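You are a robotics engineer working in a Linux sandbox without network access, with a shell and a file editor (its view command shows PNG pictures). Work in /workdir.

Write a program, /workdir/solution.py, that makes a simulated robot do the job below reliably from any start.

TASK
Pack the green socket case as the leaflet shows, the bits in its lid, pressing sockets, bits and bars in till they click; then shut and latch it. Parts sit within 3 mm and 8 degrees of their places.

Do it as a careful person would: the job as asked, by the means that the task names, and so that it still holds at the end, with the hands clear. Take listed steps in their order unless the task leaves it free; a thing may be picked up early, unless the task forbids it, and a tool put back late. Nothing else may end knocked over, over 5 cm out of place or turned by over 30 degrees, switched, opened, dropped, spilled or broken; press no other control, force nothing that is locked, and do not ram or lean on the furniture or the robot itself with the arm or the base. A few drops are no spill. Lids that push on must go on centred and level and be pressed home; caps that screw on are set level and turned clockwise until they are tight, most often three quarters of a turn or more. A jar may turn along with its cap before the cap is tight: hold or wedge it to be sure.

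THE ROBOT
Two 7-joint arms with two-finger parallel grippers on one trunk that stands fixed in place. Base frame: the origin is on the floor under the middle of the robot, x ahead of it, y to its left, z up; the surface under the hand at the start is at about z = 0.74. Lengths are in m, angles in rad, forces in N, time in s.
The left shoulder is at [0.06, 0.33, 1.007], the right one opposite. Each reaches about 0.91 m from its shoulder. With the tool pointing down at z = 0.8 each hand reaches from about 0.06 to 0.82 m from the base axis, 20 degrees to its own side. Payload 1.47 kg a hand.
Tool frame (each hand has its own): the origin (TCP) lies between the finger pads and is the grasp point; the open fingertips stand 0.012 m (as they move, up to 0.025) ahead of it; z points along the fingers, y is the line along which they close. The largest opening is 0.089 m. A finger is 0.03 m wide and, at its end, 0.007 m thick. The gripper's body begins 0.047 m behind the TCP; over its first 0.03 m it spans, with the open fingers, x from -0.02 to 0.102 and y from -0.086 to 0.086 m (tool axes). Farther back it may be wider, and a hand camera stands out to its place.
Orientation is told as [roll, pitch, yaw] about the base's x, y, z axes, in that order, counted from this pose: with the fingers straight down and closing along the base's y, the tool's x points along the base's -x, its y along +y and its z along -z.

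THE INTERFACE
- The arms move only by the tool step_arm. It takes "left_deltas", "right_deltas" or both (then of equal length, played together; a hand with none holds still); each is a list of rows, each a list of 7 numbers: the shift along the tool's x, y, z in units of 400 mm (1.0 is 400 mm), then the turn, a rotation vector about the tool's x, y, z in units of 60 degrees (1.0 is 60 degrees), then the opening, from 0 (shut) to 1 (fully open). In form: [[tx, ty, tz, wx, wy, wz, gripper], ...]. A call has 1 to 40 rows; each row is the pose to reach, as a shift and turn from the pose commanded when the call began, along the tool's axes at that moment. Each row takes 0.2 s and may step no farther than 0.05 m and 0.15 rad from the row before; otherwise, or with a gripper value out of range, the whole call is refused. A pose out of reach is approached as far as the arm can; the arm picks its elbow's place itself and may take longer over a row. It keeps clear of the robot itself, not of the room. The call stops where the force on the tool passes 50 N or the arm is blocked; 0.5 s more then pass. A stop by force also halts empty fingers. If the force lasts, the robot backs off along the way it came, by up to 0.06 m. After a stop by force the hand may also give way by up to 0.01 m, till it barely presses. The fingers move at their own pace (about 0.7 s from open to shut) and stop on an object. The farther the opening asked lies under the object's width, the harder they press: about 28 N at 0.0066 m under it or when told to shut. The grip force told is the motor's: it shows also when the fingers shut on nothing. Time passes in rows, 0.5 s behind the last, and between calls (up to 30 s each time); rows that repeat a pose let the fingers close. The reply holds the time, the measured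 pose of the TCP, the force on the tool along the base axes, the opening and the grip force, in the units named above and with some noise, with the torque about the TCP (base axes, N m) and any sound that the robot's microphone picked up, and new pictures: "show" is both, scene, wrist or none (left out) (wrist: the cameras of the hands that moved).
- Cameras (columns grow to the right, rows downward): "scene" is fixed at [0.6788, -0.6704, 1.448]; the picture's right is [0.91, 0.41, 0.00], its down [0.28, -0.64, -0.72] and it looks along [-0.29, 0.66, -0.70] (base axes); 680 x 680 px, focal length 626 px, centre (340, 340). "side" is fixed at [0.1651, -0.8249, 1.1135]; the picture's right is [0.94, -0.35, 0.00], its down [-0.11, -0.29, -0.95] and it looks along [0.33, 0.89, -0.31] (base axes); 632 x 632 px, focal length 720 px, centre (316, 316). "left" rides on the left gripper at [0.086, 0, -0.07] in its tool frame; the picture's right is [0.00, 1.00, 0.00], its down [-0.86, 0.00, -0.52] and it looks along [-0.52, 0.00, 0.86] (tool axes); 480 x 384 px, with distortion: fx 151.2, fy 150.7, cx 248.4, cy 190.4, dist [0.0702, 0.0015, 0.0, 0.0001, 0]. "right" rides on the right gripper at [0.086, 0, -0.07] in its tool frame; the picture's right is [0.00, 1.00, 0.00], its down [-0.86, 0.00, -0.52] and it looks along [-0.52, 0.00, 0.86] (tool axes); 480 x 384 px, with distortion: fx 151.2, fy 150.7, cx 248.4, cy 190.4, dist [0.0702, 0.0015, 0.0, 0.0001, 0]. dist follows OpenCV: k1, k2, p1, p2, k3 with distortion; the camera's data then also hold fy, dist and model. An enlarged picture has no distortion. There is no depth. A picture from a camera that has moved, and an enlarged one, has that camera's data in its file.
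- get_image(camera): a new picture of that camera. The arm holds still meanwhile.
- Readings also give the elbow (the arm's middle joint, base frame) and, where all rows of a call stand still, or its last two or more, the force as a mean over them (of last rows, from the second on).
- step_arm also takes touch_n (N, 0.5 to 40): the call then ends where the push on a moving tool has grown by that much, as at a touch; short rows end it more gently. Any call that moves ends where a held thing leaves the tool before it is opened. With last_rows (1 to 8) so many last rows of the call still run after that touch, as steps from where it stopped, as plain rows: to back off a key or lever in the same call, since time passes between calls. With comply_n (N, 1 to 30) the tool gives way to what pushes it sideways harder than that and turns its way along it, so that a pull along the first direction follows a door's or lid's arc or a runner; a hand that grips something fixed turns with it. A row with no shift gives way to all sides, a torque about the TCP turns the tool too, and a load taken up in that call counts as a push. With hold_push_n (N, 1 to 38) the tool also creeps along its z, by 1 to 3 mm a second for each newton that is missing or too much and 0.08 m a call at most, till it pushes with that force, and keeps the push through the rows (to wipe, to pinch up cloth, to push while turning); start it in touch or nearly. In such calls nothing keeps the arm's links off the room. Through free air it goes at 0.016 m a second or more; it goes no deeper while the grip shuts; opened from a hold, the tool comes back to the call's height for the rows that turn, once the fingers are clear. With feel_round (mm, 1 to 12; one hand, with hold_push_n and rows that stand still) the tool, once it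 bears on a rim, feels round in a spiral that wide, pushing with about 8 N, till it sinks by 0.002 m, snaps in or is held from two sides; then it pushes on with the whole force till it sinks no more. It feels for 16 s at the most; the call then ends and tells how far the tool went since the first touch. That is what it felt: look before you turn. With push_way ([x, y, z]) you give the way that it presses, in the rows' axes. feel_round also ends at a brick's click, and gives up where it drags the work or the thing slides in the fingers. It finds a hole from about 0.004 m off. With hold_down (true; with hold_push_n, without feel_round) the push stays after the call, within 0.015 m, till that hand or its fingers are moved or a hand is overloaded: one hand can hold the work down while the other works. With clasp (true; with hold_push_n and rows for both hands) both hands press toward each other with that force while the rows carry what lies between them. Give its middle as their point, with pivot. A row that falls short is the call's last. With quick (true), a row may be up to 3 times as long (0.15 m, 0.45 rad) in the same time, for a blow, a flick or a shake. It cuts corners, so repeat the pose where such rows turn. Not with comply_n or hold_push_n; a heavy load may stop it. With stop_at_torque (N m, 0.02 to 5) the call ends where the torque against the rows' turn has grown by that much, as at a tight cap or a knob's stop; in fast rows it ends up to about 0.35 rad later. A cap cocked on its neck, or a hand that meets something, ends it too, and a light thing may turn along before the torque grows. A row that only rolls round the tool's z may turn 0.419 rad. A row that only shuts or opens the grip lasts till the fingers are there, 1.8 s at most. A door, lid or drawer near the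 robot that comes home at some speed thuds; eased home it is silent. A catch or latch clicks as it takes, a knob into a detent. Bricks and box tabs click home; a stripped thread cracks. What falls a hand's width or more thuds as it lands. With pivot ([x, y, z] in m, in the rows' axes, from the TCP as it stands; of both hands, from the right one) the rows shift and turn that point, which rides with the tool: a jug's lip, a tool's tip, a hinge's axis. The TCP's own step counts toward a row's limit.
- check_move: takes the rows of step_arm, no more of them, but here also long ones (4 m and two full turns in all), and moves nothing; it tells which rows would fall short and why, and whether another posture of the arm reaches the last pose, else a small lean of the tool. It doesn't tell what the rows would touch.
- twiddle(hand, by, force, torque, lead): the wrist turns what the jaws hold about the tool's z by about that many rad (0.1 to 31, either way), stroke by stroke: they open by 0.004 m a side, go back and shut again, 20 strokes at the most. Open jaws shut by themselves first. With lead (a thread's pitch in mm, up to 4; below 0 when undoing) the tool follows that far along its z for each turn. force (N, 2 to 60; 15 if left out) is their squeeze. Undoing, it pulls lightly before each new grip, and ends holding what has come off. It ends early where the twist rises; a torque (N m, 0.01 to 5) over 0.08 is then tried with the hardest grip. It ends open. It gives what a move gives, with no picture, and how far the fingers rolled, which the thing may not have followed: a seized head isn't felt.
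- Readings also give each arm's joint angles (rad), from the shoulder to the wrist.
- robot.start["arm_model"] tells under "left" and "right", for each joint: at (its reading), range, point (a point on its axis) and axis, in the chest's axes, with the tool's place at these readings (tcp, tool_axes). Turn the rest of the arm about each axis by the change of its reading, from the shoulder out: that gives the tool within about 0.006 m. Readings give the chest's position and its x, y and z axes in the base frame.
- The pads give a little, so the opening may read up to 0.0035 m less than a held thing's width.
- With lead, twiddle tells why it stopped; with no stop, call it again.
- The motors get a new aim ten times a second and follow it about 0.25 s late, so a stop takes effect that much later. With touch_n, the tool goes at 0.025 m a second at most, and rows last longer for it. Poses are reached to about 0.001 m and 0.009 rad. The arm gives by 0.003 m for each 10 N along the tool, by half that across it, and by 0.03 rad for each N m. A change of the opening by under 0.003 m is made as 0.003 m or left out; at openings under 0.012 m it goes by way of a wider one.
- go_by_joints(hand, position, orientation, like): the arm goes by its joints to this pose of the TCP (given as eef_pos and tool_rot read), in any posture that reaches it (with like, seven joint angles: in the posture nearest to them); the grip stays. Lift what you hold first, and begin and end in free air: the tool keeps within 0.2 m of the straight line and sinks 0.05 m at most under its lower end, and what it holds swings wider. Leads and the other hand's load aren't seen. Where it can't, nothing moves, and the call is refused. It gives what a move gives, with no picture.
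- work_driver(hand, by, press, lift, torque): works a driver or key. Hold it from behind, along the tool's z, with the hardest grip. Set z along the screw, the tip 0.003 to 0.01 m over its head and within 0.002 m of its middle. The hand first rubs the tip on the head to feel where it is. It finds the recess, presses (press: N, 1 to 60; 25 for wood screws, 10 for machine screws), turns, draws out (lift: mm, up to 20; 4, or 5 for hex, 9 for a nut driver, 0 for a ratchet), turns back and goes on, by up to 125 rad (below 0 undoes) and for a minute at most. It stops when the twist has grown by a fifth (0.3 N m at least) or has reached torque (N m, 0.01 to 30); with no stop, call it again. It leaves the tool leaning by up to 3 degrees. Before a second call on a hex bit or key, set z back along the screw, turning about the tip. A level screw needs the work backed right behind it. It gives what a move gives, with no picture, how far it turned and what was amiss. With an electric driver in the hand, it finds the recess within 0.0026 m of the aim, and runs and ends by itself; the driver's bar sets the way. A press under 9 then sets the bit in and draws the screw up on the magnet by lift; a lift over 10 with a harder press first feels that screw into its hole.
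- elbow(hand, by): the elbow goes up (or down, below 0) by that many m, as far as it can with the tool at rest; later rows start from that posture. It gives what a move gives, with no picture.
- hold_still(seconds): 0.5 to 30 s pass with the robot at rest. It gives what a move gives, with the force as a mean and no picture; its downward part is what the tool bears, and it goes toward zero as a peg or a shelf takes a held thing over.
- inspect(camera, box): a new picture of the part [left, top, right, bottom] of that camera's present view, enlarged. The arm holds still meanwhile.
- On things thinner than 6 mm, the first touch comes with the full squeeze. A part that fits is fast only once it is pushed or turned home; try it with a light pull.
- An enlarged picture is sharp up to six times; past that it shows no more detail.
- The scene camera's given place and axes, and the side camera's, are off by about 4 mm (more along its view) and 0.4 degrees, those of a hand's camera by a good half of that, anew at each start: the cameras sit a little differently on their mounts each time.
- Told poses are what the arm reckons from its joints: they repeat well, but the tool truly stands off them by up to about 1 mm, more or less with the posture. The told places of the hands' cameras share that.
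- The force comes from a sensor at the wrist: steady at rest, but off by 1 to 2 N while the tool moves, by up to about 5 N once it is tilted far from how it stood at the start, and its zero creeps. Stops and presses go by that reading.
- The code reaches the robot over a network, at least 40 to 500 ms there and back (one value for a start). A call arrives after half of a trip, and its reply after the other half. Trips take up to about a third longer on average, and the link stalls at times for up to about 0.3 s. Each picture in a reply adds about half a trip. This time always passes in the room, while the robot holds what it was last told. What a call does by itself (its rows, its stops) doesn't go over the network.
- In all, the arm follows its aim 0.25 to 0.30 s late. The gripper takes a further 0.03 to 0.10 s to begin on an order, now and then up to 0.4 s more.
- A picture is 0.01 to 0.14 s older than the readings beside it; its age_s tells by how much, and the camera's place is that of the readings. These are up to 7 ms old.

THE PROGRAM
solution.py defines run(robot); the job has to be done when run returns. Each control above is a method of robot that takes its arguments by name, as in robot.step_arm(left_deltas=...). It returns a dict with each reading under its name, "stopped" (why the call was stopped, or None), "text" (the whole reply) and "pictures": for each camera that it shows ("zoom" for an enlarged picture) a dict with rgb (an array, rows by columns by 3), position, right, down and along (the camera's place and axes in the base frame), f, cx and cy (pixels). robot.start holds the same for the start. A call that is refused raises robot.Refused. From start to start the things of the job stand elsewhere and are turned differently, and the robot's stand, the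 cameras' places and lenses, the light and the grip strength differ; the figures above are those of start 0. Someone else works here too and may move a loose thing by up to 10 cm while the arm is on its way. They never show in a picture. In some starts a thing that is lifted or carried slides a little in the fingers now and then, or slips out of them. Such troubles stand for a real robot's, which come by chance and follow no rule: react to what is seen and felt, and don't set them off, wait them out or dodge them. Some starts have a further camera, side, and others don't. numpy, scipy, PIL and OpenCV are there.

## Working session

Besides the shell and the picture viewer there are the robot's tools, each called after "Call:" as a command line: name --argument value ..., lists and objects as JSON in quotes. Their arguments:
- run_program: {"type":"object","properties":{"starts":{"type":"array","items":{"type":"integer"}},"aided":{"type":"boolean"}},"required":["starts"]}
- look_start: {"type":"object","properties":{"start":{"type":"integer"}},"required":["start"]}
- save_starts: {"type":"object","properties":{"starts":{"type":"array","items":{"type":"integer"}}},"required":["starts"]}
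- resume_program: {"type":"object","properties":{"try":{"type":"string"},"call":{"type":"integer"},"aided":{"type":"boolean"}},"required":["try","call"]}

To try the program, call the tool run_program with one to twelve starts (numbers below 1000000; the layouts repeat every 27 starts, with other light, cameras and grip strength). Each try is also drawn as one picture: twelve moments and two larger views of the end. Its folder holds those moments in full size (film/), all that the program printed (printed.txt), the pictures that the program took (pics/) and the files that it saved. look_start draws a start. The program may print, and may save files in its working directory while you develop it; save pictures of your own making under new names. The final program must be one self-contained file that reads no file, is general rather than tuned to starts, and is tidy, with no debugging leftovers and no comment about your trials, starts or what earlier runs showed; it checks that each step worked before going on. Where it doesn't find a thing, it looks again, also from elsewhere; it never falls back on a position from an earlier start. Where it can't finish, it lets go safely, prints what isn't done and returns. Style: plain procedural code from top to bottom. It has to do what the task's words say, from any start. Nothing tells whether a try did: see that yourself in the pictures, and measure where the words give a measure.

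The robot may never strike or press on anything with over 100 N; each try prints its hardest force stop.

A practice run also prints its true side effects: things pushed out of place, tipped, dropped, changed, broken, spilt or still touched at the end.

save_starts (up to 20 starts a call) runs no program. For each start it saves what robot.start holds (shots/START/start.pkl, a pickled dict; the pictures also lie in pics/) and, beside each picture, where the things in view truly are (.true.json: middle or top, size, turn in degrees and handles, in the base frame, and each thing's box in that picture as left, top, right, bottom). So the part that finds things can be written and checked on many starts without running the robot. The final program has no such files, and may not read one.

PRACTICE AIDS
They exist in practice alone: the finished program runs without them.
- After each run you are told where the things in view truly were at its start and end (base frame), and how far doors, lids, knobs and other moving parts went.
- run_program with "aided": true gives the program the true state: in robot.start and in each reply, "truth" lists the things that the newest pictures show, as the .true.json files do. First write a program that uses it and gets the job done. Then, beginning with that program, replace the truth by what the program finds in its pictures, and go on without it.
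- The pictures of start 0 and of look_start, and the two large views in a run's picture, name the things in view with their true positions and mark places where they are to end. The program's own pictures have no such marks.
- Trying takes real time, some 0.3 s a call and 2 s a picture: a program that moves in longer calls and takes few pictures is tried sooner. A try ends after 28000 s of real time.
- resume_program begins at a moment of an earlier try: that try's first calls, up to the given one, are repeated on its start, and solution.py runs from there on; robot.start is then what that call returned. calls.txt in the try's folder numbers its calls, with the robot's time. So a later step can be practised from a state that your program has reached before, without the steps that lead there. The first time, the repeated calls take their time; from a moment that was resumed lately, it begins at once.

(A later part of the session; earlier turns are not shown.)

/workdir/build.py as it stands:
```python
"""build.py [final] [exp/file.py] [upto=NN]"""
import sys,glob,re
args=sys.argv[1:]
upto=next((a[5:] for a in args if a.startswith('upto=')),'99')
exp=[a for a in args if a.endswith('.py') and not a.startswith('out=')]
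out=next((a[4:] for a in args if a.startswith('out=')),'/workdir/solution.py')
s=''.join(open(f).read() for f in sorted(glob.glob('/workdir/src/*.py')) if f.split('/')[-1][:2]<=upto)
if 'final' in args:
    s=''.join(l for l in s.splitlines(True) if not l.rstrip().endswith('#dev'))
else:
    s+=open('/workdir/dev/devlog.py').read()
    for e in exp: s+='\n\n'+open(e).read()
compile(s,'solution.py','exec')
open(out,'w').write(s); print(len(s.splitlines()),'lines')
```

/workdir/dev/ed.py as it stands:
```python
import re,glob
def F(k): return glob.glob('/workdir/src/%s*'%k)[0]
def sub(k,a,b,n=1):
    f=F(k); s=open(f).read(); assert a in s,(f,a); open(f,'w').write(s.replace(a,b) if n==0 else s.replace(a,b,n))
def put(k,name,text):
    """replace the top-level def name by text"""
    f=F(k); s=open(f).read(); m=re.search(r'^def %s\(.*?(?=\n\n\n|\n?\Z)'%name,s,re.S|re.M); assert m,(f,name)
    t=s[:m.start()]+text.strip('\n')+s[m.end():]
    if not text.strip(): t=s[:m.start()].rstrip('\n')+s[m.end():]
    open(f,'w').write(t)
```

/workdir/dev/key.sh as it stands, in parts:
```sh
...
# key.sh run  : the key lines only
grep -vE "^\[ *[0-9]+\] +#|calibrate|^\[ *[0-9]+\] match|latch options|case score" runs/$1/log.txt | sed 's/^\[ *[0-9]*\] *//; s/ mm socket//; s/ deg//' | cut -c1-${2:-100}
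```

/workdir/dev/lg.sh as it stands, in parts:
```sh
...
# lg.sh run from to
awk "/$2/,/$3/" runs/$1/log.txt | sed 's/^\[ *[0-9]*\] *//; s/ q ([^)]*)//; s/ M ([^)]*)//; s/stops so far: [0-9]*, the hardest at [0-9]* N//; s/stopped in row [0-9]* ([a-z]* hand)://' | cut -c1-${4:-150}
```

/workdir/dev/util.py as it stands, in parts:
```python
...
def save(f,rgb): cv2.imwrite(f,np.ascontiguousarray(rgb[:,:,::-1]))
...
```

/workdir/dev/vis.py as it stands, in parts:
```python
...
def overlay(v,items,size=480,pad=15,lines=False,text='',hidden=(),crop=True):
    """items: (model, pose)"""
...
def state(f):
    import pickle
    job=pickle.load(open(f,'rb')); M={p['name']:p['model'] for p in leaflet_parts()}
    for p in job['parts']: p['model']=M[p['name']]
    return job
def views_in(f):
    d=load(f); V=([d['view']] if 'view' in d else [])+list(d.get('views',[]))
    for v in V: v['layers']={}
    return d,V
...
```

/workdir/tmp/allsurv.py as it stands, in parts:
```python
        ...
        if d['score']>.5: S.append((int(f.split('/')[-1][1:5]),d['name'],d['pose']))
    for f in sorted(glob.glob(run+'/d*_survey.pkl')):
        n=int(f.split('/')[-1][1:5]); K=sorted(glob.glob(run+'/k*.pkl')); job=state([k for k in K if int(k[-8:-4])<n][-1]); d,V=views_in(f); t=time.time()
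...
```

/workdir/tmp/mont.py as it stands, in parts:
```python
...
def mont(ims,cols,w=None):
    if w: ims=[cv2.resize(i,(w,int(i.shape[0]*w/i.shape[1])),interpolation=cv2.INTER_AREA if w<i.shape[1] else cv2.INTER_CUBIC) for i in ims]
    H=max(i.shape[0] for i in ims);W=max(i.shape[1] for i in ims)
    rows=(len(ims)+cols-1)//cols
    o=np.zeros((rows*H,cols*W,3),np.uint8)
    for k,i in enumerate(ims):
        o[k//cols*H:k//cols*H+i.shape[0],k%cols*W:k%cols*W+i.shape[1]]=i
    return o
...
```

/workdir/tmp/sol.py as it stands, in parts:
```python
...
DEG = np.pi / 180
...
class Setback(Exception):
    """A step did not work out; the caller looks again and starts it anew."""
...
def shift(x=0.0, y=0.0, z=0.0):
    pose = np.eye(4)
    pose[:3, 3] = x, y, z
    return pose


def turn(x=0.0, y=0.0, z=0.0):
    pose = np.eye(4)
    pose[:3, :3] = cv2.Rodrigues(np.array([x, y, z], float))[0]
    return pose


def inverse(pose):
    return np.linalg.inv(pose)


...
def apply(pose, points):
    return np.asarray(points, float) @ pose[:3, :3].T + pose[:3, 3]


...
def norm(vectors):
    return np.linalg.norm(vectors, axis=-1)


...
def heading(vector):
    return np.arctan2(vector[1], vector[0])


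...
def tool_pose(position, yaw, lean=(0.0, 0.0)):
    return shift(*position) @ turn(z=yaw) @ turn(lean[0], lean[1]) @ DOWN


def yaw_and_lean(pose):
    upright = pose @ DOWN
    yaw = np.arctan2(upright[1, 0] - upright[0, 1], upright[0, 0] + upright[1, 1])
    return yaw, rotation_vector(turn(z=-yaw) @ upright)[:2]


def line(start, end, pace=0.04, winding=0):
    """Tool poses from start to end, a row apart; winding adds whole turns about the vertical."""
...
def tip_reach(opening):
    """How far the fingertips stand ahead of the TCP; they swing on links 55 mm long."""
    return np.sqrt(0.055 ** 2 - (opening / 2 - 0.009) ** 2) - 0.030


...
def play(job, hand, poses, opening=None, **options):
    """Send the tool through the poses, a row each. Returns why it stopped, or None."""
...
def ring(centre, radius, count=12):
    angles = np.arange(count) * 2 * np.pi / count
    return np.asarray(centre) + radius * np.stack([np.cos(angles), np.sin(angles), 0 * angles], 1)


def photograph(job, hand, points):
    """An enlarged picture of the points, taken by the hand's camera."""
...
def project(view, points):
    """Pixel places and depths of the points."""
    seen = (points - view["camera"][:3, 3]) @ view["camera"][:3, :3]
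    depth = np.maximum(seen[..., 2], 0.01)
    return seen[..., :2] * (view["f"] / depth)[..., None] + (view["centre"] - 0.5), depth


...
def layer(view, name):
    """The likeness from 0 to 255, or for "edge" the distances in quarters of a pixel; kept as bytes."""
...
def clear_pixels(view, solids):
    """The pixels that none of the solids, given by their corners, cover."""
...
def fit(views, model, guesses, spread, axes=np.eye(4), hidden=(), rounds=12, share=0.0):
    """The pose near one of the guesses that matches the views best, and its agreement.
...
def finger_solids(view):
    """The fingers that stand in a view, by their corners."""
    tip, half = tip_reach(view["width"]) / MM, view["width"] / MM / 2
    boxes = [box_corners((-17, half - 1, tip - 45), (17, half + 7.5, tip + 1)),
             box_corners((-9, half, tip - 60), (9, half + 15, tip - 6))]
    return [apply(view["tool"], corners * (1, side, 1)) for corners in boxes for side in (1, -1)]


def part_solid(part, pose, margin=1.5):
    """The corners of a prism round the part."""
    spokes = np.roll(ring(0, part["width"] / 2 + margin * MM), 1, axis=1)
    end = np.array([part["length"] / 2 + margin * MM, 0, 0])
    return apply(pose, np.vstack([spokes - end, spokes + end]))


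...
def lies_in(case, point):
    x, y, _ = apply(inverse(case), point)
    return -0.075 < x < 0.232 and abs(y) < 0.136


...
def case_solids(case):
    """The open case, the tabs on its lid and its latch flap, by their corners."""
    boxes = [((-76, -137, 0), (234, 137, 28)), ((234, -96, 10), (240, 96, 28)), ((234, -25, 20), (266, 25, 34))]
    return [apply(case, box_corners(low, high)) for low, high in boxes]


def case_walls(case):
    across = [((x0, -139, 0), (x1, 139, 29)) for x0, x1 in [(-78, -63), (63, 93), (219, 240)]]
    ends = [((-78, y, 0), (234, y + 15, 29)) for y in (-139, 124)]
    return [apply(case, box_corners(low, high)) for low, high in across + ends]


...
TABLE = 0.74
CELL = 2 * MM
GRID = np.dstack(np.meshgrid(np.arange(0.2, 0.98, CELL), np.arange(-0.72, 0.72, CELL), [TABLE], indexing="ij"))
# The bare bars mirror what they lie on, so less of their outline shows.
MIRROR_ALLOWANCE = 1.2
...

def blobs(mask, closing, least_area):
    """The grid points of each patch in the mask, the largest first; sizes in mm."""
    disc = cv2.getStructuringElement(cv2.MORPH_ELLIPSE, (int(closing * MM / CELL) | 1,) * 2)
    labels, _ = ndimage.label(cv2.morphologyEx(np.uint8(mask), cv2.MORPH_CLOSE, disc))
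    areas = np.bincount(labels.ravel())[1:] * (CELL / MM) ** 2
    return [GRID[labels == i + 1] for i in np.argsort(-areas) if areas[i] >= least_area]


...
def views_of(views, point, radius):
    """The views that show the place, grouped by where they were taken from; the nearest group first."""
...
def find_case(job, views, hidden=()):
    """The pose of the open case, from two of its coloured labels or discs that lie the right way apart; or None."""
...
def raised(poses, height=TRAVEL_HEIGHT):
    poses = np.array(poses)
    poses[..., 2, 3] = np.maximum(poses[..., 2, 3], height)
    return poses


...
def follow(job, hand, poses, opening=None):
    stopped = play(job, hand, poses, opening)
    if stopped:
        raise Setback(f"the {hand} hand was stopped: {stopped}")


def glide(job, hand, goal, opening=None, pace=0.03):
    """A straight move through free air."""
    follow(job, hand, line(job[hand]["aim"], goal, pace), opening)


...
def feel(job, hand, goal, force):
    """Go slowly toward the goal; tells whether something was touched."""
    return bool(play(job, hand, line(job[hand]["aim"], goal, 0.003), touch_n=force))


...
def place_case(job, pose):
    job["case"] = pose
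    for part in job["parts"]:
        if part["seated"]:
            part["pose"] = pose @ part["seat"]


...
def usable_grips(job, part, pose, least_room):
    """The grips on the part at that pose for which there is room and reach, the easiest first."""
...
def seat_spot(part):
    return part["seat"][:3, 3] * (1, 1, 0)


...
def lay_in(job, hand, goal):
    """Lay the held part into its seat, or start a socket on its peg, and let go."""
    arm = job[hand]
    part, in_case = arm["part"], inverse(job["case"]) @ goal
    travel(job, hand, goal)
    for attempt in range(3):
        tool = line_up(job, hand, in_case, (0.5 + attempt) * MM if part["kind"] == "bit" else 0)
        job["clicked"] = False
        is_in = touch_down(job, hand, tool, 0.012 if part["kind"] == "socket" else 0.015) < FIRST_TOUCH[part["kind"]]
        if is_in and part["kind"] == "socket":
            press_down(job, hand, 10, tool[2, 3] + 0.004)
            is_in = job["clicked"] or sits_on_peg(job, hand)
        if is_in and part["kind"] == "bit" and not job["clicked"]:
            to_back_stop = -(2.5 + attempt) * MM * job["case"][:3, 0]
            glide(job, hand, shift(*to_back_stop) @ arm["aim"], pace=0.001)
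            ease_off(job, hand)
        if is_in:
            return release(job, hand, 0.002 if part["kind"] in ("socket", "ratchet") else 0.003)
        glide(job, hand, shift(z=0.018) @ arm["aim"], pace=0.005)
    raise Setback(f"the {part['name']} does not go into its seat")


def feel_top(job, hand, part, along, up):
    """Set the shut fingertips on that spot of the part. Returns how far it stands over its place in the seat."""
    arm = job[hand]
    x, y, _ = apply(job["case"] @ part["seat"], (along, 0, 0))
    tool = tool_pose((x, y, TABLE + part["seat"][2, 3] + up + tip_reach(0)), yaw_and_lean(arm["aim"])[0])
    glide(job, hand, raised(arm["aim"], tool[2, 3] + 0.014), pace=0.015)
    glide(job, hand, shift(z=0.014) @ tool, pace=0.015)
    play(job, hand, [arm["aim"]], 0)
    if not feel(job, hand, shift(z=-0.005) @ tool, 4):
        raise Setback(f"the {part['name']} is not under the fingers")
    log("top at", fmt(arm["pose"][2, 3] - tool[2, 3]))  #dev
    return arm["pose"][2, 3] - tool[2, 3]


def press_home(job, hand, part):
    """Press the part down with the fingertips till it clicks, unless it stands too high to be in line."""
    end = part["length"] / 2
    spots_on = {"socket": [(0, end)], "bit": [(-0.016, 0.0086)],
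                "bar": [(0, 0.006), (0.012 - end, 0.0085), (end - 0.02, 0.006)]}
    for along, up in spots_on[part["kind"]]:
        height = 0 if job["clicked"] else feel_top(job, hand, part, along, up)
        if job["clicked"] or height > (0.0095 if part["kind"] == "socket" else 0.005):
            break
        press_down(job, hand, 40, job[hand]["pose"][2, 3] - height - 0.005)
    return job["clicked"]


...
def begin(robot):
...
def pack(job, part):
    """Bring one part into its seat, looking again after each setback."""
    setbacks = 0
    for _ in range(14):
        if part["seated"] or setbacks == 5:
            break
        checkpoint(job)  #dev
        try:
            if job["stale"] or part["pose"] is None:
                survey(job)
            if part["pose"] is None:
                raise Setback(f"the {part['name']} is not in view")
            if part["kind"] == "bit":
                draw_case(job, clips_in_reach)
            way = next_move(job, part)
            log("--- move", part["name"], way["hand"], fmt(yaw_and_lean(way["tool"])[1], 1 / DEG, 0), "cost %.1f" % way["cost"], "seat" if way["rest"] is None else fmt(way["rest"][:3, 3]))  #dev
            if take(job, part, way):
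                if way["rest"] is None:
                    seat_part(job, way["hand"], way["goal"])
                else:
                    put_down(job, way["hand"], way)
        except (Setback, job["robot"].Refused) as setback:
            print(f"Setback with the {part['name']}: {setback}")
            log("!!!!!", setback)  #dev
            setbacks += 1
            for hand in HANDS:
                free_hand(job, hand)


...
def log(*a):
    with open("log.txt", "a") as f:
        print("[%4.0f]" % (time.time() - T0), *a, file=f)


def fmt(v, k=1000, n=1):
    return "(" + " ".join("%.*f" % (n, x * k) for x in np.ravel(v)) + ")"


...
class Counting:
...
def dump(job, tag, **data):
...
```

View /workdir/tmp/s1.png

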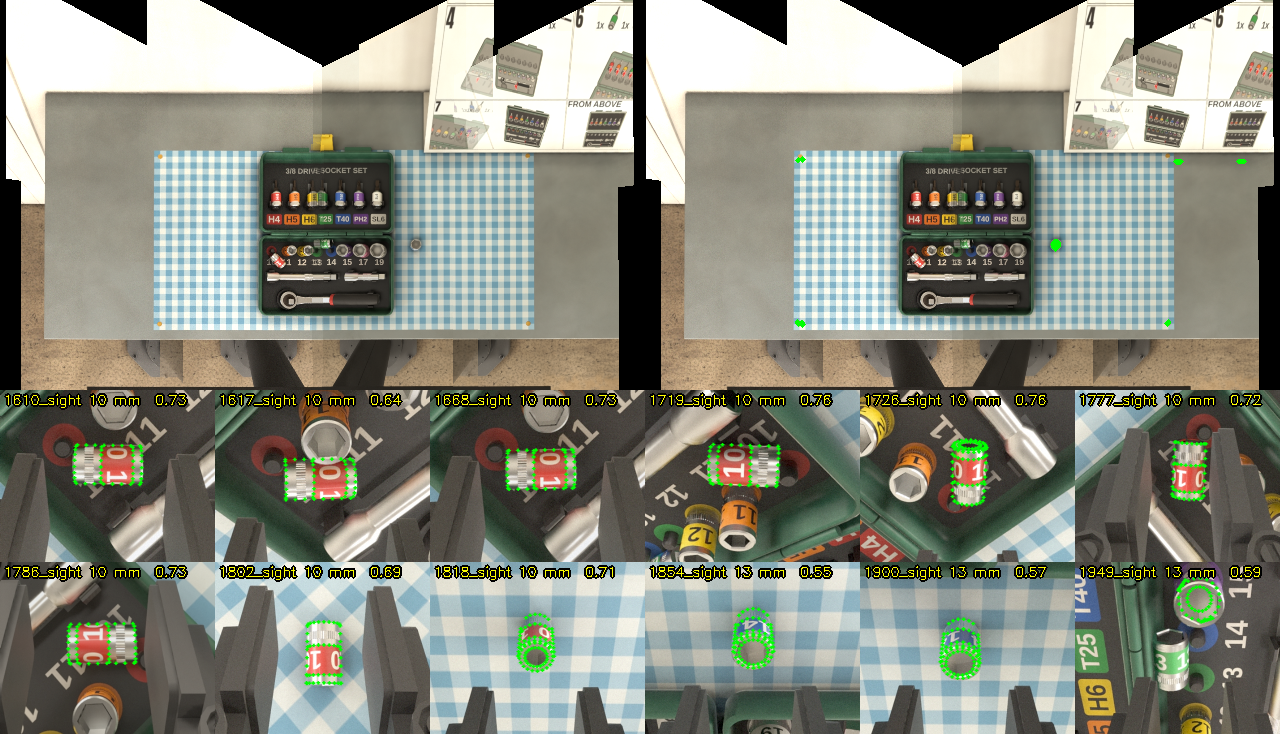

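```bash
cd /workdir
cat > tmp/x.py <<'E'
import sys; sys.path.insert(0,'/workdir/dev')
from vis import *
job=state(sorted(glob.glob('/workdir/runs/024_start154/k*.pkl'))[-1]); part=job['parts'][3]; ims=[]
for n in (703,1949,1958,1967):
    d,V=views_in(f'/workdir/runs/024_start154/d{n:04d}_sight.pkl')
    g=shift(.494,-.010,.754)@turn(z=-np.pi/2)
    pose,s=fit(V,part['model'],[g]*16,(3,8,2,3,3,3),hidden=[x for v in V for x in finger_solids(v)],rounds=18,share=.7)
    print(n,d['score'],s,pose[:3,3]*1000,[fit([v],part['model'],[pose]*4,(1,1,1,1,1,1),hidden=finger_solids(v))[1] for v in V], [v['camera'][:3,3] for v in V])
    for v in V:
        ims.append(overlay(v,[(part['model'],pose)],320,pad=80,text='%d %.2f'%(n,s),hidden=[x for v in V for x in finger_solids(v)]))
    v=V[0]; h=np.float32(layer(v,'hsv')); m=layer(v,'green')>128
    px=project(v,apply(pose,(.004,0,0)))[0].astype(int); box=np.zeros(m.shape,bool); box[px[1]-20:px[1]+20,px[0]-20:px[0]+20]=1
    print('  band',np.percentile(h[m&box],[10,50,90],axis=0).T.ravel(),' rest',np.percentile(h[(layer(v,'shell')>128)&~box],[10,50,90],axis=0).T.ravel())
save('/workdir/tmp/s1.png',mont(ims,4,320))
E
timeout 200 python3 tmp/x.py
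```

```text
703 0.4621842272674754 0.4870929351272969 [487.4  -15.9  754.04] [np.float64(0.5012655486380495), np.float64(0.523538896676835)] [array([ 0.56, -0.01,  0.9 ]), array([ 0.56, -0.07,  0.9 ])]
  band [116.82 122.72 130.5    0.33   0.44   0.69  60.28 103.91 149.09]  rest [136.88 141.38 145.12   0.27   0.36   0.43  45.25  55.97  82.69]
1949 0.5937083635709393 0.6561020369312697 [491.68 -15.16 753.34] [np.float64(0.6544106357968912), np.float64(0.6725055769164531)] [array([ 0.48, -0.12,  0.9 ]), array([ 0.42, -0.12,  0.9 ])]
  band [122.5  128.62 130.12   0.36   0.48   0.54 152.75 181.   212.88]  rest [135.62 146.5  152.88   0.25   0.33   0.42  41.    79.38 117.06]
1958 0.6601466096705901 0.4818535625541027 [491.61 -16.29 752.68] [np.float64(0.6491999250377908), np.float64(0.4604002113703224)] [array([ 0.46, -0.03,  0.94]), array([ 0.52, -0.  ,  0.94])]
  band [126.81 129.   130.75   0.32   0.44   0.57  99.47 158.06 183.  ]  rest [135.38 143.75 148.12   0.26   0.33   0.43  32.59  61.59  87.06]
1967 0.6086540072217382 0.5272047742186643 [491.76 -15.27 753.29] [np.float64(0.554175307323467), np.float64(0.6343054776553414)] [array([ 0.48, -0.14,  0.9 ]), array([ 0.42, -0.14,  0.9 ])]
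  band [122.5  128.75 131.62   0.34   0.44   0.55 123.94 157.   185.75]  rest [136.62 146.25 152.38   0.27   0.33   0.42  35.06  63.94  86.81]
```

View /workdir/tmp/s1.png

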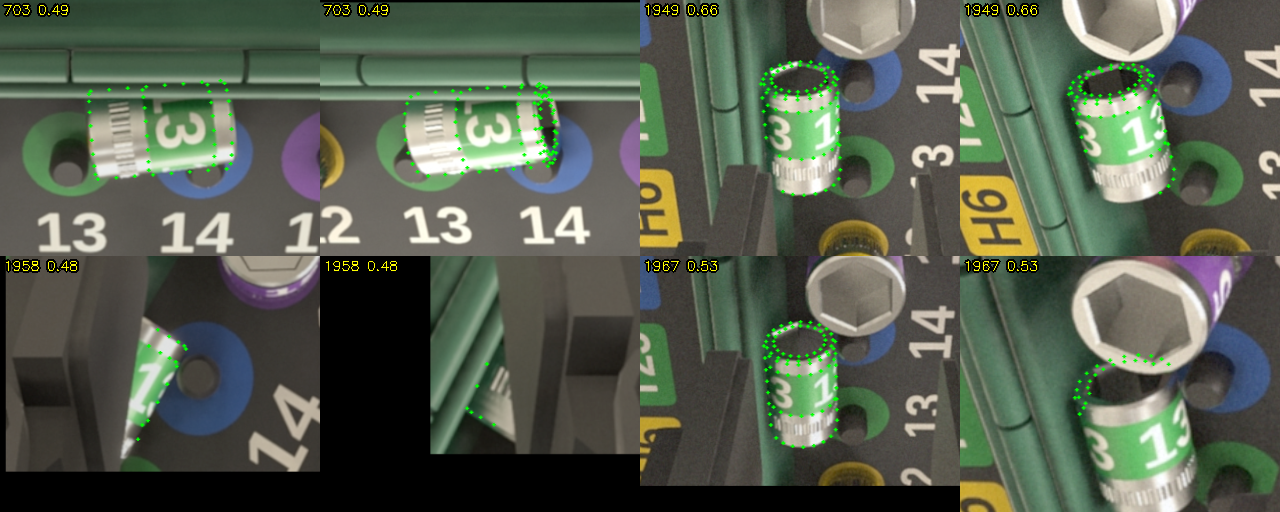

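```bash
cd /workdir && cat > tmp/x.py <<'E'
import sys; sys.path.insert(0,'/workdir/dev')
from vis import *
sol.log=lambda *a:0
job=state(sorted(glob.glob('/workdir/runs/024_start144/k06*.pkl'))[0]); part=job['parts'][8]; ims=[]
for n in (40,307,656):
    d,V=views_in(f'/workdir/runs/024_start144/d{n:04d}_survey.pkl')
    for G in views_of(V,np.array([.76,0,.74]),.07)[:2]:
        hid=finger_solids(G[0])+case_solids(job['case'])
        gs=[shift(.755,y,.74)@turn(z=a*DEG)@part['rest'] for y in np.arange(-.03,.06,.005) for a in (95,100,105)]
        pose,s=fit(G,part['model'],gs,(4,4,0,0,0,4),hidden=hid,share=.4,rounds=16)
        print(n,s,pose[:3,3]*1000,heading(pose[:,0])/DEG,apply(inverse(job['case'])@pose,[(-.075,0,0),(.075,0,0)]).ravel()*1000)
        ims.append(overlay(G[0],[(part['model'],pose)],420,pad=60,text='%d %.2f'%(n,s),hidden=hid))
        if n==307: part['pose']=pose
save('/workdir/tmp/s1.png',mont(ims,3,420))
c=job['case']
for d in (0,.015,.03,.045):
    place_case(job,c@shift(-d))
    print(d,[(g['hand'],fmt(yaw_and_lean(g['tool'])[1],1/DEG,0),round(g['cost'],1)) for g in usable_grips(job,part,part['pose'],.0007)[:4]])
print(job['room'])
E
timeout 300 python3 tmp/x.py
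```

```text
40 0.615718532847455 [747.21  45.04 747.25] 106.14432935751215 [264.2  -65.51   9.26 228.37  80.1    5.85]
40 0.47598567985951595 [752.98  42.67 747.25] 101.09574055977309 [263.4  -69.41   9.26 240.52  78.8    5.85]
307 0.6467730196005702 [752.47  45.79 747.25] 101.2756409550022 [263.25 -66.24   9.26 239.91  81.89   5.85]
307 0.5764849395558392 [750.7   43.83 747.25] 102.8090093975887 [263.38 -67.78   9.26 236.08  79.67   5.85]
656 0.06398727940839048 [751.26  56.31 747.25] 96.95102601488564 [256.84 -56.34   9.26 244.74  93.13   5.85]
656 0.4389710625974136 [755.44  42.4  747.25] 99.16450727408821 [263.34 -70.12   9.26 245.47  78.77   5.85]
0 []
0.015 []
0.03 []
0.045 [('left', '(0 56)', np.float64(1.3)), ('left', '(0 -36)', np.float64(1.7)), ('left', '(-0 36)', np.float64(1.9))]
{'cloth': (array([ 0.37, -0.38,  0.74]), array([0.73, 0.38, 0.74])), 'wall': np.float64(0.8460000000000005), 'leaflet': (np.float64(0.7280000000000004), np.float64(-0.16399999999999948))}
```

View /workdir/tmp/s1.png

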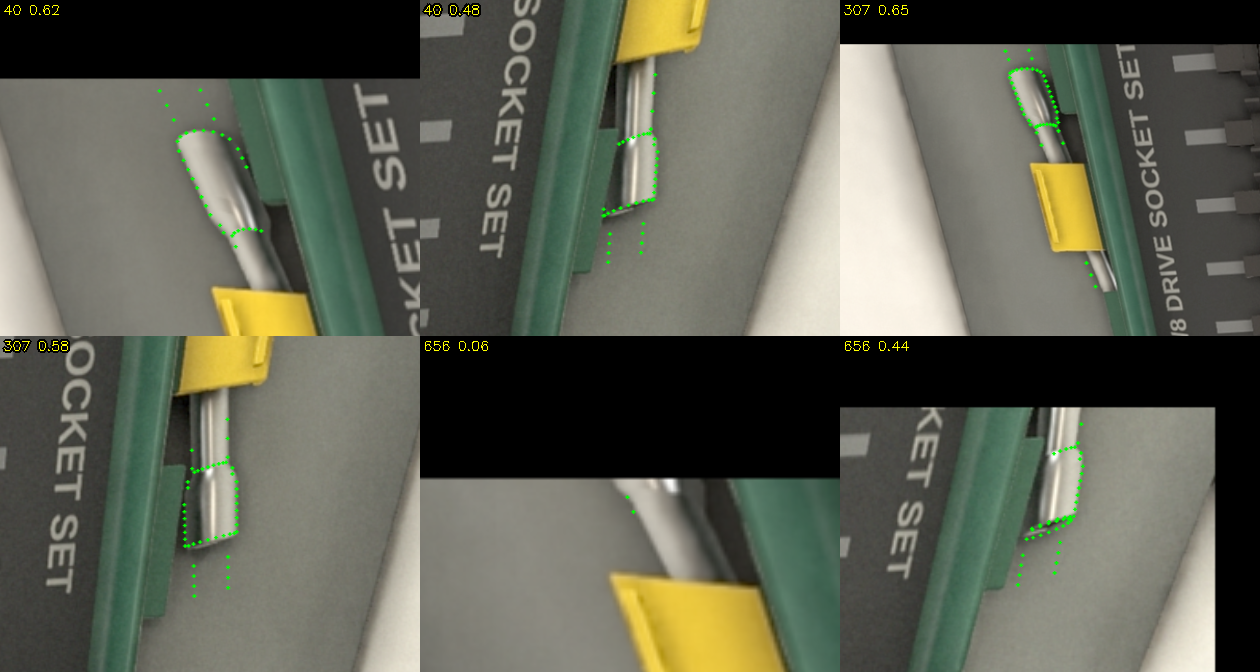

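```bash
cd /workdir && cp -r src tmp/src024 && for r in runs/024*; do grep -oE "w 1[0-9.]+/0.0 g[0-9]+" $r/log.txt | head -3 | tail -1; done | tr '\n' ';'; cat runs/019*/printed.txt runs/024*/printed.txt | grep "left the tool" | sed 's/Setback with the //; s/: the .* in row/ row/; s/(.*//' | tr '\n' ';'
cat > tmp/e.py <<'E'
import sys; sys.path.insert(0,'/workdir/dev')
from ed import *
sub('75','press_down(job, hand, 10, tool[2, 3] + 0.004)','press_down(job, hand, 14, tool[2, 3] + 0.0048)')
put('75','feel_top','''
def lean_on_peg(job, hand, socket):
    """How far the top of a socket that stands loosely on its peg lies off the peg's line."""
    foot = job["case"] @ shift(*seat_spot(socket)[:2], 0.012)
    view = photograph(job, hand, part_solid(socket, job["case"] @ socket["seat"], 22))
    leaning = [foot @ turn(*lean) @ turn(y=-90 * DEG) @ shift(0.014)
               for angle in (0.1, 0.3, 0.5) for lean in ring(0, angle, 8)]
    pose, score = fit([view], socket["model"], leaning, (1, 1, 0.7, 4, 4, 0), hidden=finger_solids(view), rounds=16)
    log("lean", fmt(pose[:2, 0], 1 / DEG, 0), "%.2f" % score)  #dev
    dump(job, "lean", view=view, name=socket["name"], pose=pose, score=score)  #dev
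    if score < 0.45:
        socket["pose"] = None
        raise Setback(f"the {socket['name']} has fallen off its peg")
    return (apply(pose, (socket["length"] / 2, 0, 0)) - foot[:3, 3])[:2]


def feel_top(job, hand, part, along, up, aside=np.zeros(2)):
    """Set the shut fingertips on that spot of the part, and draw it over its place if it leans aside.
    Returns how far it stands over its place in the seat."""
    arm = job[hand]
    x, y = apply(job["case"] @ part["seat"], (along, 0, 0))[:2] + aside
    tool = tool_pose((x, y, TABLE + part["seat"][2, 3] + up + tip_reach(0)), yaw_and_lean(arm["aim"])[0])
    glide(job, hand, raised(arm["aim"], tool[2, 3] + 0.014), pace=0.015)
    glide(job, hand, shift(z=0.014) @ tool, pace=0.015)
    play(job, hand, [arm["aim"]], 0)
    if not feel(job, hand, shift(z=-0.005) @ tool, 4):
        raise Setback(f"the {part['name']} is not under the fingers")
    if norm(aside) > 0.003:
        bearing_down = shift(z=-0.003) @ arm["aim"]
        follow(job, hand, [bearing_down] * 3 + line(bearing_down, shift(*-aside) @ bearing_down, 0.0015))
    log("top at", fmt(arm["pose"][2, 3] - tool[2, 3]))  #dev
    return arm["pose"][2, 3] - tool[2, 3]
''')
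sub('75','''    for along, up in spots_on[part["kind"]]:
        height = 0 if job["clicked"] else feel_top(job, hand, part, along, up)
''','''    aside = lean_on_peg(job, hand, part) if part["kind"] == "socket" and not job["clicked"] else np.zeros(2)
    for along, up in spots_on[part["kind"]]:
        height = 0 if job["clicked"] else feel_top(job, hand, part, along, up, aside)
''')
E
python3 tmp/e.py
cat > exp/tip2.py <<'E'


real_press, real_release = press_down, release


def press_down(job, hand, most, lowest):
    real_press(job, hand, 5 if most < 20 else most, lowest)


def release(job, hand, margin):
    arm = job[hand]
    if margin == 0.002 and lies_in(job["case"], arm["pose"][:3, 3]):
        job["n"] = job.get("n", 0) + 1
        glide(job, hand, shift(y=0.004 * (-1) ** job["n"], z=-0.002) @ arm["aim"], pace=0.001)
    real_release(job, hand, margin)


def run(robot):
    job = begin(Counting(robot))
    for part in job["parts"][:8]:
        pack(job, part)
E
python3 build.py exp/tip2.py
```

```text
w 16.8/0.0 g28;w 16.8/0.0 g28;w 16.8/0.0 g27;w 16.8/0.0 g28;w 16.8/0.0 g28;w 16.7/0.0 g28;w 16.8/0.0 g28;w 16.8/0.0 g28;w 16.7/0.0 g28;w 16.8/0.0 g28;10 mm socket row 5 ;12 mm socket row 5 ;14 mm socket row 5 ;white bit row 1 ;17 mm socket row 5 ;17 mm socket row 5 ;white bit row 5 ;short bar row 5 ;13 mm socket row 4 ;14 mm socket row 5 ;15 mm socket row 10 ;14 mm socket row 16 ;17 mm socket row 16 ;17 mm socket row 5 ;14 mm socket row 5 ;17 mm socket row 5 ;short bar row 5 ;short bar row 5 ;11 mm socket row 6 ;13 mm socket row 15 ;blue bit row 5 ;blue bit row 10 ;2051 lines
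```

Call:
run_program --starts '[155,156,157]'

```text
start 155: the program ran to its end; ended at 697 s after 526 calls; force stops 1, the hardest at 50 N; side effects: none; picture: runs/026_start155/film.png
truly, at the start (base frame, m): green socket case middle [0.488, 0.0, 0.753], turned -90.0 degrees; large ratchet middle [0.651, -0.393, 0.753], turned -85.0 degrees; ten millimetre socket middle [0.599, 0.163, 0.748], turned 132.0 degrees; eleven millimetre socket middle [0.523, 0.402, 0.749], turned -72.0 degrees; twelve millimetre socket middle [0.489, 0.227, 0.749], turned 154.0 degrees; thirteen millimetre socket middle [0.428, 0.347, 0.75], turned -63.0 degrees; fourteen millimetre socket middle [0.716, 0.179, 0.75], turned -13.0 degrees; fifteen millimetre socket middle [0.772, 0.235, 0.751], turned -75.0 degrees; seventeen millimetre socket middle [0.386, 0.175, 0.752], turned -150.0 degrees; nineteen millimetre socket middle [0.521, 0.28, 0.755], turned 168.0 degrees; red bit socket middle [0.529, -0.276, 0.749], turned -122.0 degrees; orange bit socket middle [0.385, -0.084, 0.749], turned 6.0 degrees; yellow bit socket middle [0.459, -0.26, 0.749], turned -157.0 degrees; green bit socket middle [0.505, -0.382, 0.749], turned 42.0 degrees; blue bit socket middle [0.572, -0.195, 0.749], turned -1.0 degrees; purple bit socket middle [0.637, -0.166, 0.749], turned 111.0 degrees
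truly, at the end (base frame, m): green socket case middle [0.489, 0.0, 0.753], turned -90.0 degrees; large ratchet middle [0.651, -0.393, 0.753], turned -85.0 degrees; ten millimetre socket middle [0.537, 0.11, 0.76], turned -47.0 degrees; eleven millimetre socket middle [0.537, 0.08, 0.76], turned -101.0 degrees; twelve millimetre socket middle [0.537, 0.049, 0.76], turned -86.0 degrees; thirteen millimetre socket middle [0.537, 0.019, 0.76], turned 146.0 degrees; fourteen millimetre socket middle [0.537, -0.012, 0.76], turned 163.0 degrees; fifteen millimetre socket middle [0.537, -0.043, 0.76], turned 104.0 degrees; seventeen millimetre socket middle [0.537, -0.075, 0.76], turned 61.0 degrees; nineteen millimetre socket middle [0.537, -0.107, 0.76], turned 168.0 degrees; red bit socket middle [0.529, -0.276, 0.749], turned -122.0 degrees; orange bit socket middle [0.385, -0.084, 0.749], turned 6.0 degrees; yellow bit socket middle [0.459, -0.26, 0.749], turned -157.0 degrees; green bit socket middle [0.505, -0.382, 0.749], turned 42.0 degrees; blue bit socket middle [0.572, -0.195, 0.749], turned -1.0 degrees; purple bit socket middle [0.637, -0.166, 0.749], turned 111.0 degrees
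Setback with the 11 mm socket: the fingers did not close on the 11 mm socket
Setback with the 11 mm socket: the 11 mm socket is not where it was

start 156: the program ran to its end; ended at 802 s after 618 calls; force stops 0; side effects: none; picture: runs/026_start156/film.png
truly, at the start (base frame, m): green socket case middle [0.412, 0.062, 0.753], turned -82.0 degrees; large ratchet middle [0.611, -0.255, 0.753], turned 77.0 degrees; ten millimetre socket middle [0.519, 0.276, 0.748], turned -76.0 degrees; eleven millimetre socket middle [0.666, 0.167, 0.749], turned 100.0 degrees; twelve millimetre socket middle [0.722, 0.101, 0.749], turned 90.0 degrees; thirteen millimetre socket middle [0.517, 0.332, 0.75], turned -132.0 degrees; fourteen millimetre socket middle [0.461, 0.336, 0.75], turned 167.0 degrees; fifteen millimetre socket middle [0.387, 0.446, 0.751], turned -170.0 degrees; seventeen millimetre socket middle [0.653, 0.291, 0.752], turned 164.0 degrees; nineteen millimetre socket middle [0.76, 0.154, 0.755], turned 57.0 degrees; red bit socket middle [0.469, -0.132, 0.749], turned 159.0 degrees; orange bit socket middle [0.381, -0.321, 0.749], turned -56.0 degrees; yellow bit socket middle [0.375, -0.143, 0.749], turned -139.0 degrees; green bit socket middle [0.512, -0.347, 0.749], turned 77.0 degrees; blue bit socket middle [0.44, -0.219, 0.749], turned -126.0 degrees; purple bit socket middle [0.533, -0.144, 0.749], turned 38.0 degrees
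truly, at the end (base frame, m): green socket case middle [0.412, 0.063, 0.753], turned -83.0 degrees; large ratchet middle [0.611, -0.255, 0.753], turned 77.0 degrees; ten millimetre socket middle [0.445, 0.178, 0.76], turned 165.0 degrees; eleven millimetre socket middle [0.449, 0.148, 0.76], turned -73.0 degrees; twelve millimetre socket middle [0.453, 0.118, 0.76], turned -84.0 degrees; thirteen millimetre socket middle [0.457, 0.088, 0.761], turned 53.0 degrees; fourteen millimetre socket middle [0.462, 0.057, 0.76], turned -79.0 degrees; fifteen millimetre socket middle [0.466, 0.026, 0.76], turned -42.0 degrees; seventeen millimetre socket middle [0.47, -0.006, 0.76], turned -8.0 degrees; nineteen millimetre socket middle [0.474, -0.037, 0.76], turned 65.0 degrees; red bit socket middle [0.469, -0.132, 0.749], turned 159.0 degrees; orange bit socket middle [0.381, -0.321, 0.749], turned -56.0 degrees; yellow bit socket middle [0.375, -0.143, 0.749], turned -139.0 degrees; green bit socket middle [0.512, -0.347, 0.749], turned 77.0 degrees; blue bit socket middle [0.44, -0.219, 0.749], turned -126.0 degrees; purple bit socket middle [0.533, -0.144, 0.749], turned 38.0 degrees
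Setback with the 10 mm socket: the left hand was stopped: stopped in row 11 (left hand): the held thing left the tool; the commanded pose is now the measured one
Setback with the 10 mm socket: something lies where the part was to be put down
Setback with the 15 mm socket: the right hand was stopped: stopped in row 18 (right hand): the held thing left the tool; the commanded pose is now the measured one

start 157: the program ran to its end; ended at 867 s after 633 calls; force stops 2, the hardest at 50 N; side effects: none; picture: runs/026_start157/film.png
truly, at the start (base frame, m): green socket case middle [0.448, -0.086, 0.753], turned -91.0 degrees; large ratchet middle [0.613, -0.428, 0.753], turned -89.0 degrees; ten millimetre socket middle [0.491, 0.216, 0.748], turned -115.0 degrees; eleven millimetre socket middle [0.325, 0.051, 0.749], turned -29.0 degrees; twelve millimetre socket middle [0.39, 0.121, 0.749], turned 16.0 degrees; thirteen millimetre socket middle [0.49, 0.098, 0.75], turned -100.0 degrees; fourteen millimetre socket middle [0.577, 0.227, 0.75], turned -76.0 degrees; fifteen millimetre socket middle [0.537, 0.128, 0.751], turned -115.0 degrees; seventeen millimetre socket middle [0.628, 0.23, 0.752], turned -174.0 degrees; nineteen millimetre socket middle [0.648, 0.088, 0.755], turned 168.0 degrees; red bit socket middle [0.49, -0.375, 0.749], turned -72.0 degrees; orange bit socket middle [0.338, -0.307, 0.749], turned -174.0 degrees; yellow bit socket middle [0.544, -0.296, 0.749], turned -43.0 degrees; green bit socket middle [0.384, -0.422, 0.749], turned 39.0 degrees; blue bit socket middle [0.384, -0.297, 0.749], turned 154.0 degrees; purple bit socket middle [0.479, -0.287, 0.749], turned -150.0 degrees
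truly, at the end (base frame, m): green socket case middle [0.447, -0.086, 0.753], turned -90.0 degrees; large ratchet middle [0.613, -0.428, 0.753], turned -89.0 degrees; ten millimetre socket middle [0.496, 0.023, 0.76], turned 65.0 degrees; eleven millimetre socket middle [0.496, -0.007, 0.76], turned 153.0 degrees; twelve millimetre socket middle [0.496, -0.038, 0.76], turned -170.0 degrees; thirteen millimetre socket middle [0.495, -0.068, 0.76], turned 80.0 degrees; fourteen millimetre socket middle [0.495, -0.099, 0.76], turned 134.0 degrees; fifteen millimetre socket middle [0.495, -0.13, 0.76], turned 45.0 degrees; seventeen millimetre socket middle [0.495, -0.162, 0.76], turned 67.0 degrees; nineteen millimetre socket middle [0.494, -0.194, 0.76], turned 168.0 degrees; red bit socket middle [0.49, -0.375, 0.749], turned -72.0 degrees; orange bit socket middle [0.338, -0.307, 0.749], turned -174.0 degrees; yellow bit socket middle [0.544, -0.296, 0.749], turned -43.0 degrees; green bit socket middle [0.384, -0.422, 0.749], turned 39.0 degrees; blue bit socket middle [0.384, -0.297, 0.749], turned 154.0 degrees; purple bit socket middle [0.479, -0.287, 0.749], turned -150.0 degrees
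Setback with the 12 mm socket: the right hand was stopped: stopped in row 5 (right hand): the held thing left the tool; the commanded pose is now the measured one
Setback with the 15 mm socket: the left hand was stopped: stopped in row 7 (left hand): the held thing left the tool; the commanded pose is now the measured one
Setback with the 15 mm socket: something lies where the part was to be put down
```

```bash
cd /workdir && python3 dev/socks.py "026*"; grep -h "lean (" runs/026*/log.txt | sed 's/.*lean//' | tr '\n' ' '; for s in 156 157; do grep -B14 "something lies where" runs/026_start$s/log.txt | sed 's/^\[ *[0-9]*\] *//; s/ q ([^)]*)//;s/ M ([^)]*)//;s/stops so far: [0-9]*//' | cut -c1-130; done
```

```text
155 10:6.9/7.7 d0.0 @28 | 11:7.0/7.0 d2.6 @24 | 12:6.8/8.1 d0.0 @27 | 13:6.2/7.9 d0.1 @23 | 14:6.2/8.4 d0.0 @24 | 15:5.9/6.4 d2.7 @17 | 17:5.4/6.2 d-0.5 @15 | 19:6.4/6.8 d3.1 @18
156 10:7.1/6.9 d-0.1 @16 | 11:5.8/6.0 d0.0 @14 | 12:7.4/6.5 d-0.1 @18 | 13:7.3/7.8 d0.5 @28 | 14:7.1/7.8 d-0.1 @27 | 15:7.0/6.7 d2.0 @21 | 17:6.5/8.6 d-0.1 @29 | 19:6.9/6.5 d0.2 @23
157 10:6.6/6.5 d-0.1 @20 | 11:7.9/6.6 d2.0 @26 | 12:7.7/7.3 d-0.1 @22 | 13:6.4/6.4 d1.9 @19 | 14:7.6/7.4 d0.0 @27 | 15:5.2/6.9 d-0.1 @25 | 17:6.8/7.1 d-0.1 @18 | 19:7.3/7.2 d1.7 @26
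 (1 -4) 0.69  (0 1) 0.74  (0 -29) 0.66  (-4 31) 0.66  (5 -22) 0.66  (-1 1) 0.72  (1 -7) 0.79  (-1 1) 0.78  (1 -3) 0.71  (-0 2) 0.72  (0 -3) 0.75  (1 6) 0.72  (0 -28) 0.59  (-1 7) 0.73  (3 -33) 0.59  (-1 2) 0.75  (0 -5) 0.76  (-1 5) 0.78  (0 -4) 0.77  (-1 3) 0.74  (-1 -4) 0.71  (-1 2) 0.70  (-0 -4) 0.77  (-1 8) 0.68 #92 t126 r n0 (298.8 -500.1 1029.6) (-132 0 0) err (-1.2 -0.1 -0.4) F (0.1 -0.2 0.0) w 59.9/60.0 g0  
#93 t126 r n1 (300.2 -500.0 1029.7) (-132 -0 0) err (0.2 0.0 -0.3) F (0.1 0.2 0.0) w 59.9/60.0 g0  
#94 t129 l n0 (467.3 297.2 865.0) (132 0 0) err (-0.4 1.1 0.0) F (0.0 -0.1 0.1) w 59.9/60.0 g0  
#95 t131 l n2 (467.7 296.2 835.3) (132 0 0) err (0.0 0.1 0.3) F (0.1 -0.3 -0.1) w 29.1/29.0 g0  
sight 10 mm socket (0.1 -1.4 0.0) 0.3 deg 0.71
#97 t132 l n3 (467.7 295.0 798.6) (132 0 0) err (0.1 0.3 0.1) F (0.2 0.1 -0.5) w 29.1/29.0 g0  
#98 t135 l n11 (467.9 294.9 768.3) (132 0 0) err (0.3 0.2 -0.2) F (-0.2 -0.2 0.1) w 29.1/29.0 g0 {'touch_n': 5} 
#99 t136 l n1 (467.9 294.9 768.5) (132 0 0) err (0.3 0.2 0.0) F (-0.3 -0.2 0.4) w 16.8/0.0 g27  
#100 t138 l n5 (467.7 295.1 835.0) (132 0 0) err (0.1 0.4 0.0) F (-0.3 -0.4 -0.7) w 16.8/0.0 g28  
#101 t139 l n2 (422.2 257.2 834.9) (132 0 0) err (0.7 -0.1 -0.1) F (-0.5 -0.1 -0.4) w 16.8/0.0 g28  
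held 10 mm socket (0.4 0.1 0.2) 0.5 deg 0.66
#103 t140 l n3 (421.9 257.3 798.8) (133 0 -0) err (0.4 -0.3 0.2) F (0.1 -0.4 -0.4) w 16.8/0.0 g28  
#104 t142 l n12 (422.0 257.2 788.6) (133 -0 -0) err (0.5 -0.4 23.0) F (0.1 -0.5 -0.1) w 0.0/0.0 g22 {'touch_n': 3} stopped in row 
put down at (20.0)
!!!!! something lies where the part was to be put down
#432 t605 r n0 (299.6 -500.4 1029.5) (-132 -0 0) err (-0.4 -0.4 -0.5) F (0.0 -0.1 0.7) w 60.1/60.0 g0  , the hardest at 50 N
#433 t606 r n1 (299.9 -500.4 1029.8) (-132 -0 -0) err (-0.1 -0.4 -0.2) F (0.2 -0.1 1.0) w 60.1/60.0 g0  , the hardest at 50 N
#434 t609 l n0 (451.2 90.8 865.5) (64 -0 55) err (-0.1 -0.0 0.5) F (0.2 -0.4 -0.5) w 60.1/60.0 g0  , the hardest at 50 N
#435 t610 l n2 (451.4 90.6 835.4) (64 -0 55) err (0.1 -0.2 0.4) F (0.2 -0.7 -0.4) w 33.9/34.0 g0  , the hardest at 50 N
sight 15 mm socket (0.2 -0.6 0.0) 0.7 deg 0.80
#437 t612 l n3 (451.3 90.3 800.3) (65 0 55) err (0.0 0.0 0.0) F (0.0 -0.5 -0.4) w 33.9/34.0 g0  , the hardest at 50 N
#438 t615 l n11 (451.0 90.3 770.1) (65 0 55) err (-0.3 0.0 -0.2) F (-0.2 -0.5 -0.4) w 33.9/34.0 g0 {'touch_n': 5} , the hardest at
#439 t616 l n1 (451.1 90.3 770.2) (65 0 55) err (-0.2 0.0 -0.1) F (-0.1 -0.2 0.2) w 21.5/0.0 g28  , the hardest at 50 N
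#440 t618 l n5 (451.0 90.6 835.3) (65 0 55) err (-0.3 0.3 0.3) F (0.1 -0.2 -1.4) w 21.5/0.0 g28  , the hardest at 50 N
#441 t622 l n16 (512.1 110.5 835.0) (65 -0 -35) err (0.4 -0.1 0.0) F (-0.6 -0.1 -1.0) w 21.5/0.0 g28  , the hardest at 50 N
held 15 mm socket (-1.8 0.0 2.5) 3.2 deg 0.66
#443 t624 l n3 (509.8 107.5 803.6) (64 1 -38) err (-0.4 0.5 0.1) F (-0.7 0.2 -1.2) w 21.5/0.0 g28  , the hardest at 50 N
#444 t625 l n12 (510.5 107.1 795.8) (64 1 -38) err (0.3 0.1 25.3) F (-0.4 0.4 -0.2) w 0.0/0.0 g22 {'touch_n': 3} , the hardest at 
put down at (22.3)
!!!!! something lies where the part was to be put down
```

```bash
cd /workdir && cat > tmp/e.py <<'E'
import sys; sys.path.insert(0,'/workdir/dev')
from ed import *
sub('45','''# The bare bars mirror''','''CASE_FLOOR = np.dstack(np.meshgrid(np.arange(-0.07, 0.227, CELL), np.arange(-0.13, 0.131, CELL), [0.005]))
# The bare bars mirror''')
sub('45','''def blobs(mask, closing, least_area):''','''def blobs(mask, closing, least_area, grid=GRID):''')
sub('45','''return [GRID[labels == i + 1]''','''return [grid[labels == i + 1]''')
put('45','middles','''
def middles(mask, closing, least_area, grid=GRID):
    return [(points.min(0) + points.max(0)) / 2 for points in blobs(mask, closing, least_area, grid)]


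def floor_brightness(job, views):
    """For each point of the case's floor and each colour, by how much it is seen brighter than the bare floor."""
    seated = [part_solid(part, part["pose"], 2.5) for part in job["parts"] if part["seated"]]
    brightest = np.zeros(CASE_FLOOR.shape, np.float32)
    for view in views:
        pixels = np.float32(project(view, apply(job["case"], CASE_FLOOR))[0])
        clear = clear_pixels(view, seated + case_walls(job["case"]) + finger_solids(view))
        shown = cv2.remap(np.float32(clear), pixels, None, cv2.INTER_LINEAR) > 0.99
        if shown.sum() > 1000:
            colours = np.log(cv2.remap(cv2.GaussianBlur(view["rgb"], (0, 0), 2.5), pixels, None, cv2.INTER_LINEAR) + 15.0)
            brightest = np.maximum(brightest, (colours - np.percentile(colours[shown], 35, axis=0)) * shown[..., None])
    return brightest


def strays_in_case(job, views):
    """The places where the floor of the case is much brighter than it was when it was empty."""
    odd = (floor_brightness(job, views) - job["empty floor"]).max(2) > 0.35
    return [apply(job["case"], place) for place in middles(ndimage.binary_opening(odd, np.ones((2, 2))), 10, 70, CASE_FLOOR)]
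''')
E
python3 tmp/e.py; cat > tmp/odd.py <<'E'
import sys; sys.path.insert(0,'/workdir/dev')
from vis import *
import os
sol.log=lambda *a:0
ims=[]
for run in sorted(glob.glob('/workdir/runs/'+sys.argv[1])):
    fs=sorted(glob.glob(run+'/d*_survey.pkl')); K=sorted(glob.glob(run+'/k*.pkl')); ref=None; out=[]
    if len(fs)<2: continue
    for f in [fs[0]]+(fs[1:] if len(fs)<5 else [fs[i] for i in np.linspace(1,len(fs)-1,4).astype(int)]):
        n=int(f.split('/')[-1][1:5]); job=state([k for k in K if int(k[-8:-4])<n][-1]); d,V=views_in(f)
        c=find_case(job,V)
        if c is None: continue
        place_case(job,c); B=floor_brightness(job,V)
        if ref is None: ref=B; continue
        job['empty floor']=ref; P=strays_in_case(job,V); out.append((n,[fmt(apply(inverse(c),p)[:2],n=0) for p in P]))
        im=np.uint8(np.clip(B*170,0,255)); dd=(B-ref).max(2); im[dd>.25]=(0,0,255); im[dd>.35]=(255,0,0); im=im.copy(); cv2.putText(im,'%s %d'%(run[-3:],n),(2,10),0,.35,(255,255,0)); ims.append(im)
    print(run[-3:],out,flush=True)
ims+=[ims[0]*0]*(-len(ims)%6)
save('/workdir/tmp/s1.png',cv2.resize(np.vstack([np.hstack(ims[i:i+6]) for i in range(0,len(ims),6)]),None,fx=1.4,fy=1.4))
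E
timeout 570 python3 tmp/odd.py "024*"
```

```text
142 [(463, ['(168 75)']), (512, []), (558, [])]
143 [(189, []), (474, []), (878, [])]
144 [(307, []), (826, []), (1372, []), (1596, [])]
147 [(125, ['(106 -121)']), (332, []), (382, []), (602, [])]
148 [(156, ['(50 114)']), (312, [])]
149 [(82, []), (339, []), (479, []), (543, [])]
150 [(756, ['(149 -107)'])]
152 [(299, []), (812, []), (1327, []), (1569, [])]
154 [(323, ['(37 99)']), (1660, ['(25 101)', '(55 4)']), (2013, ['(56 6)']), (2505, ['(52 -2)'])]
```

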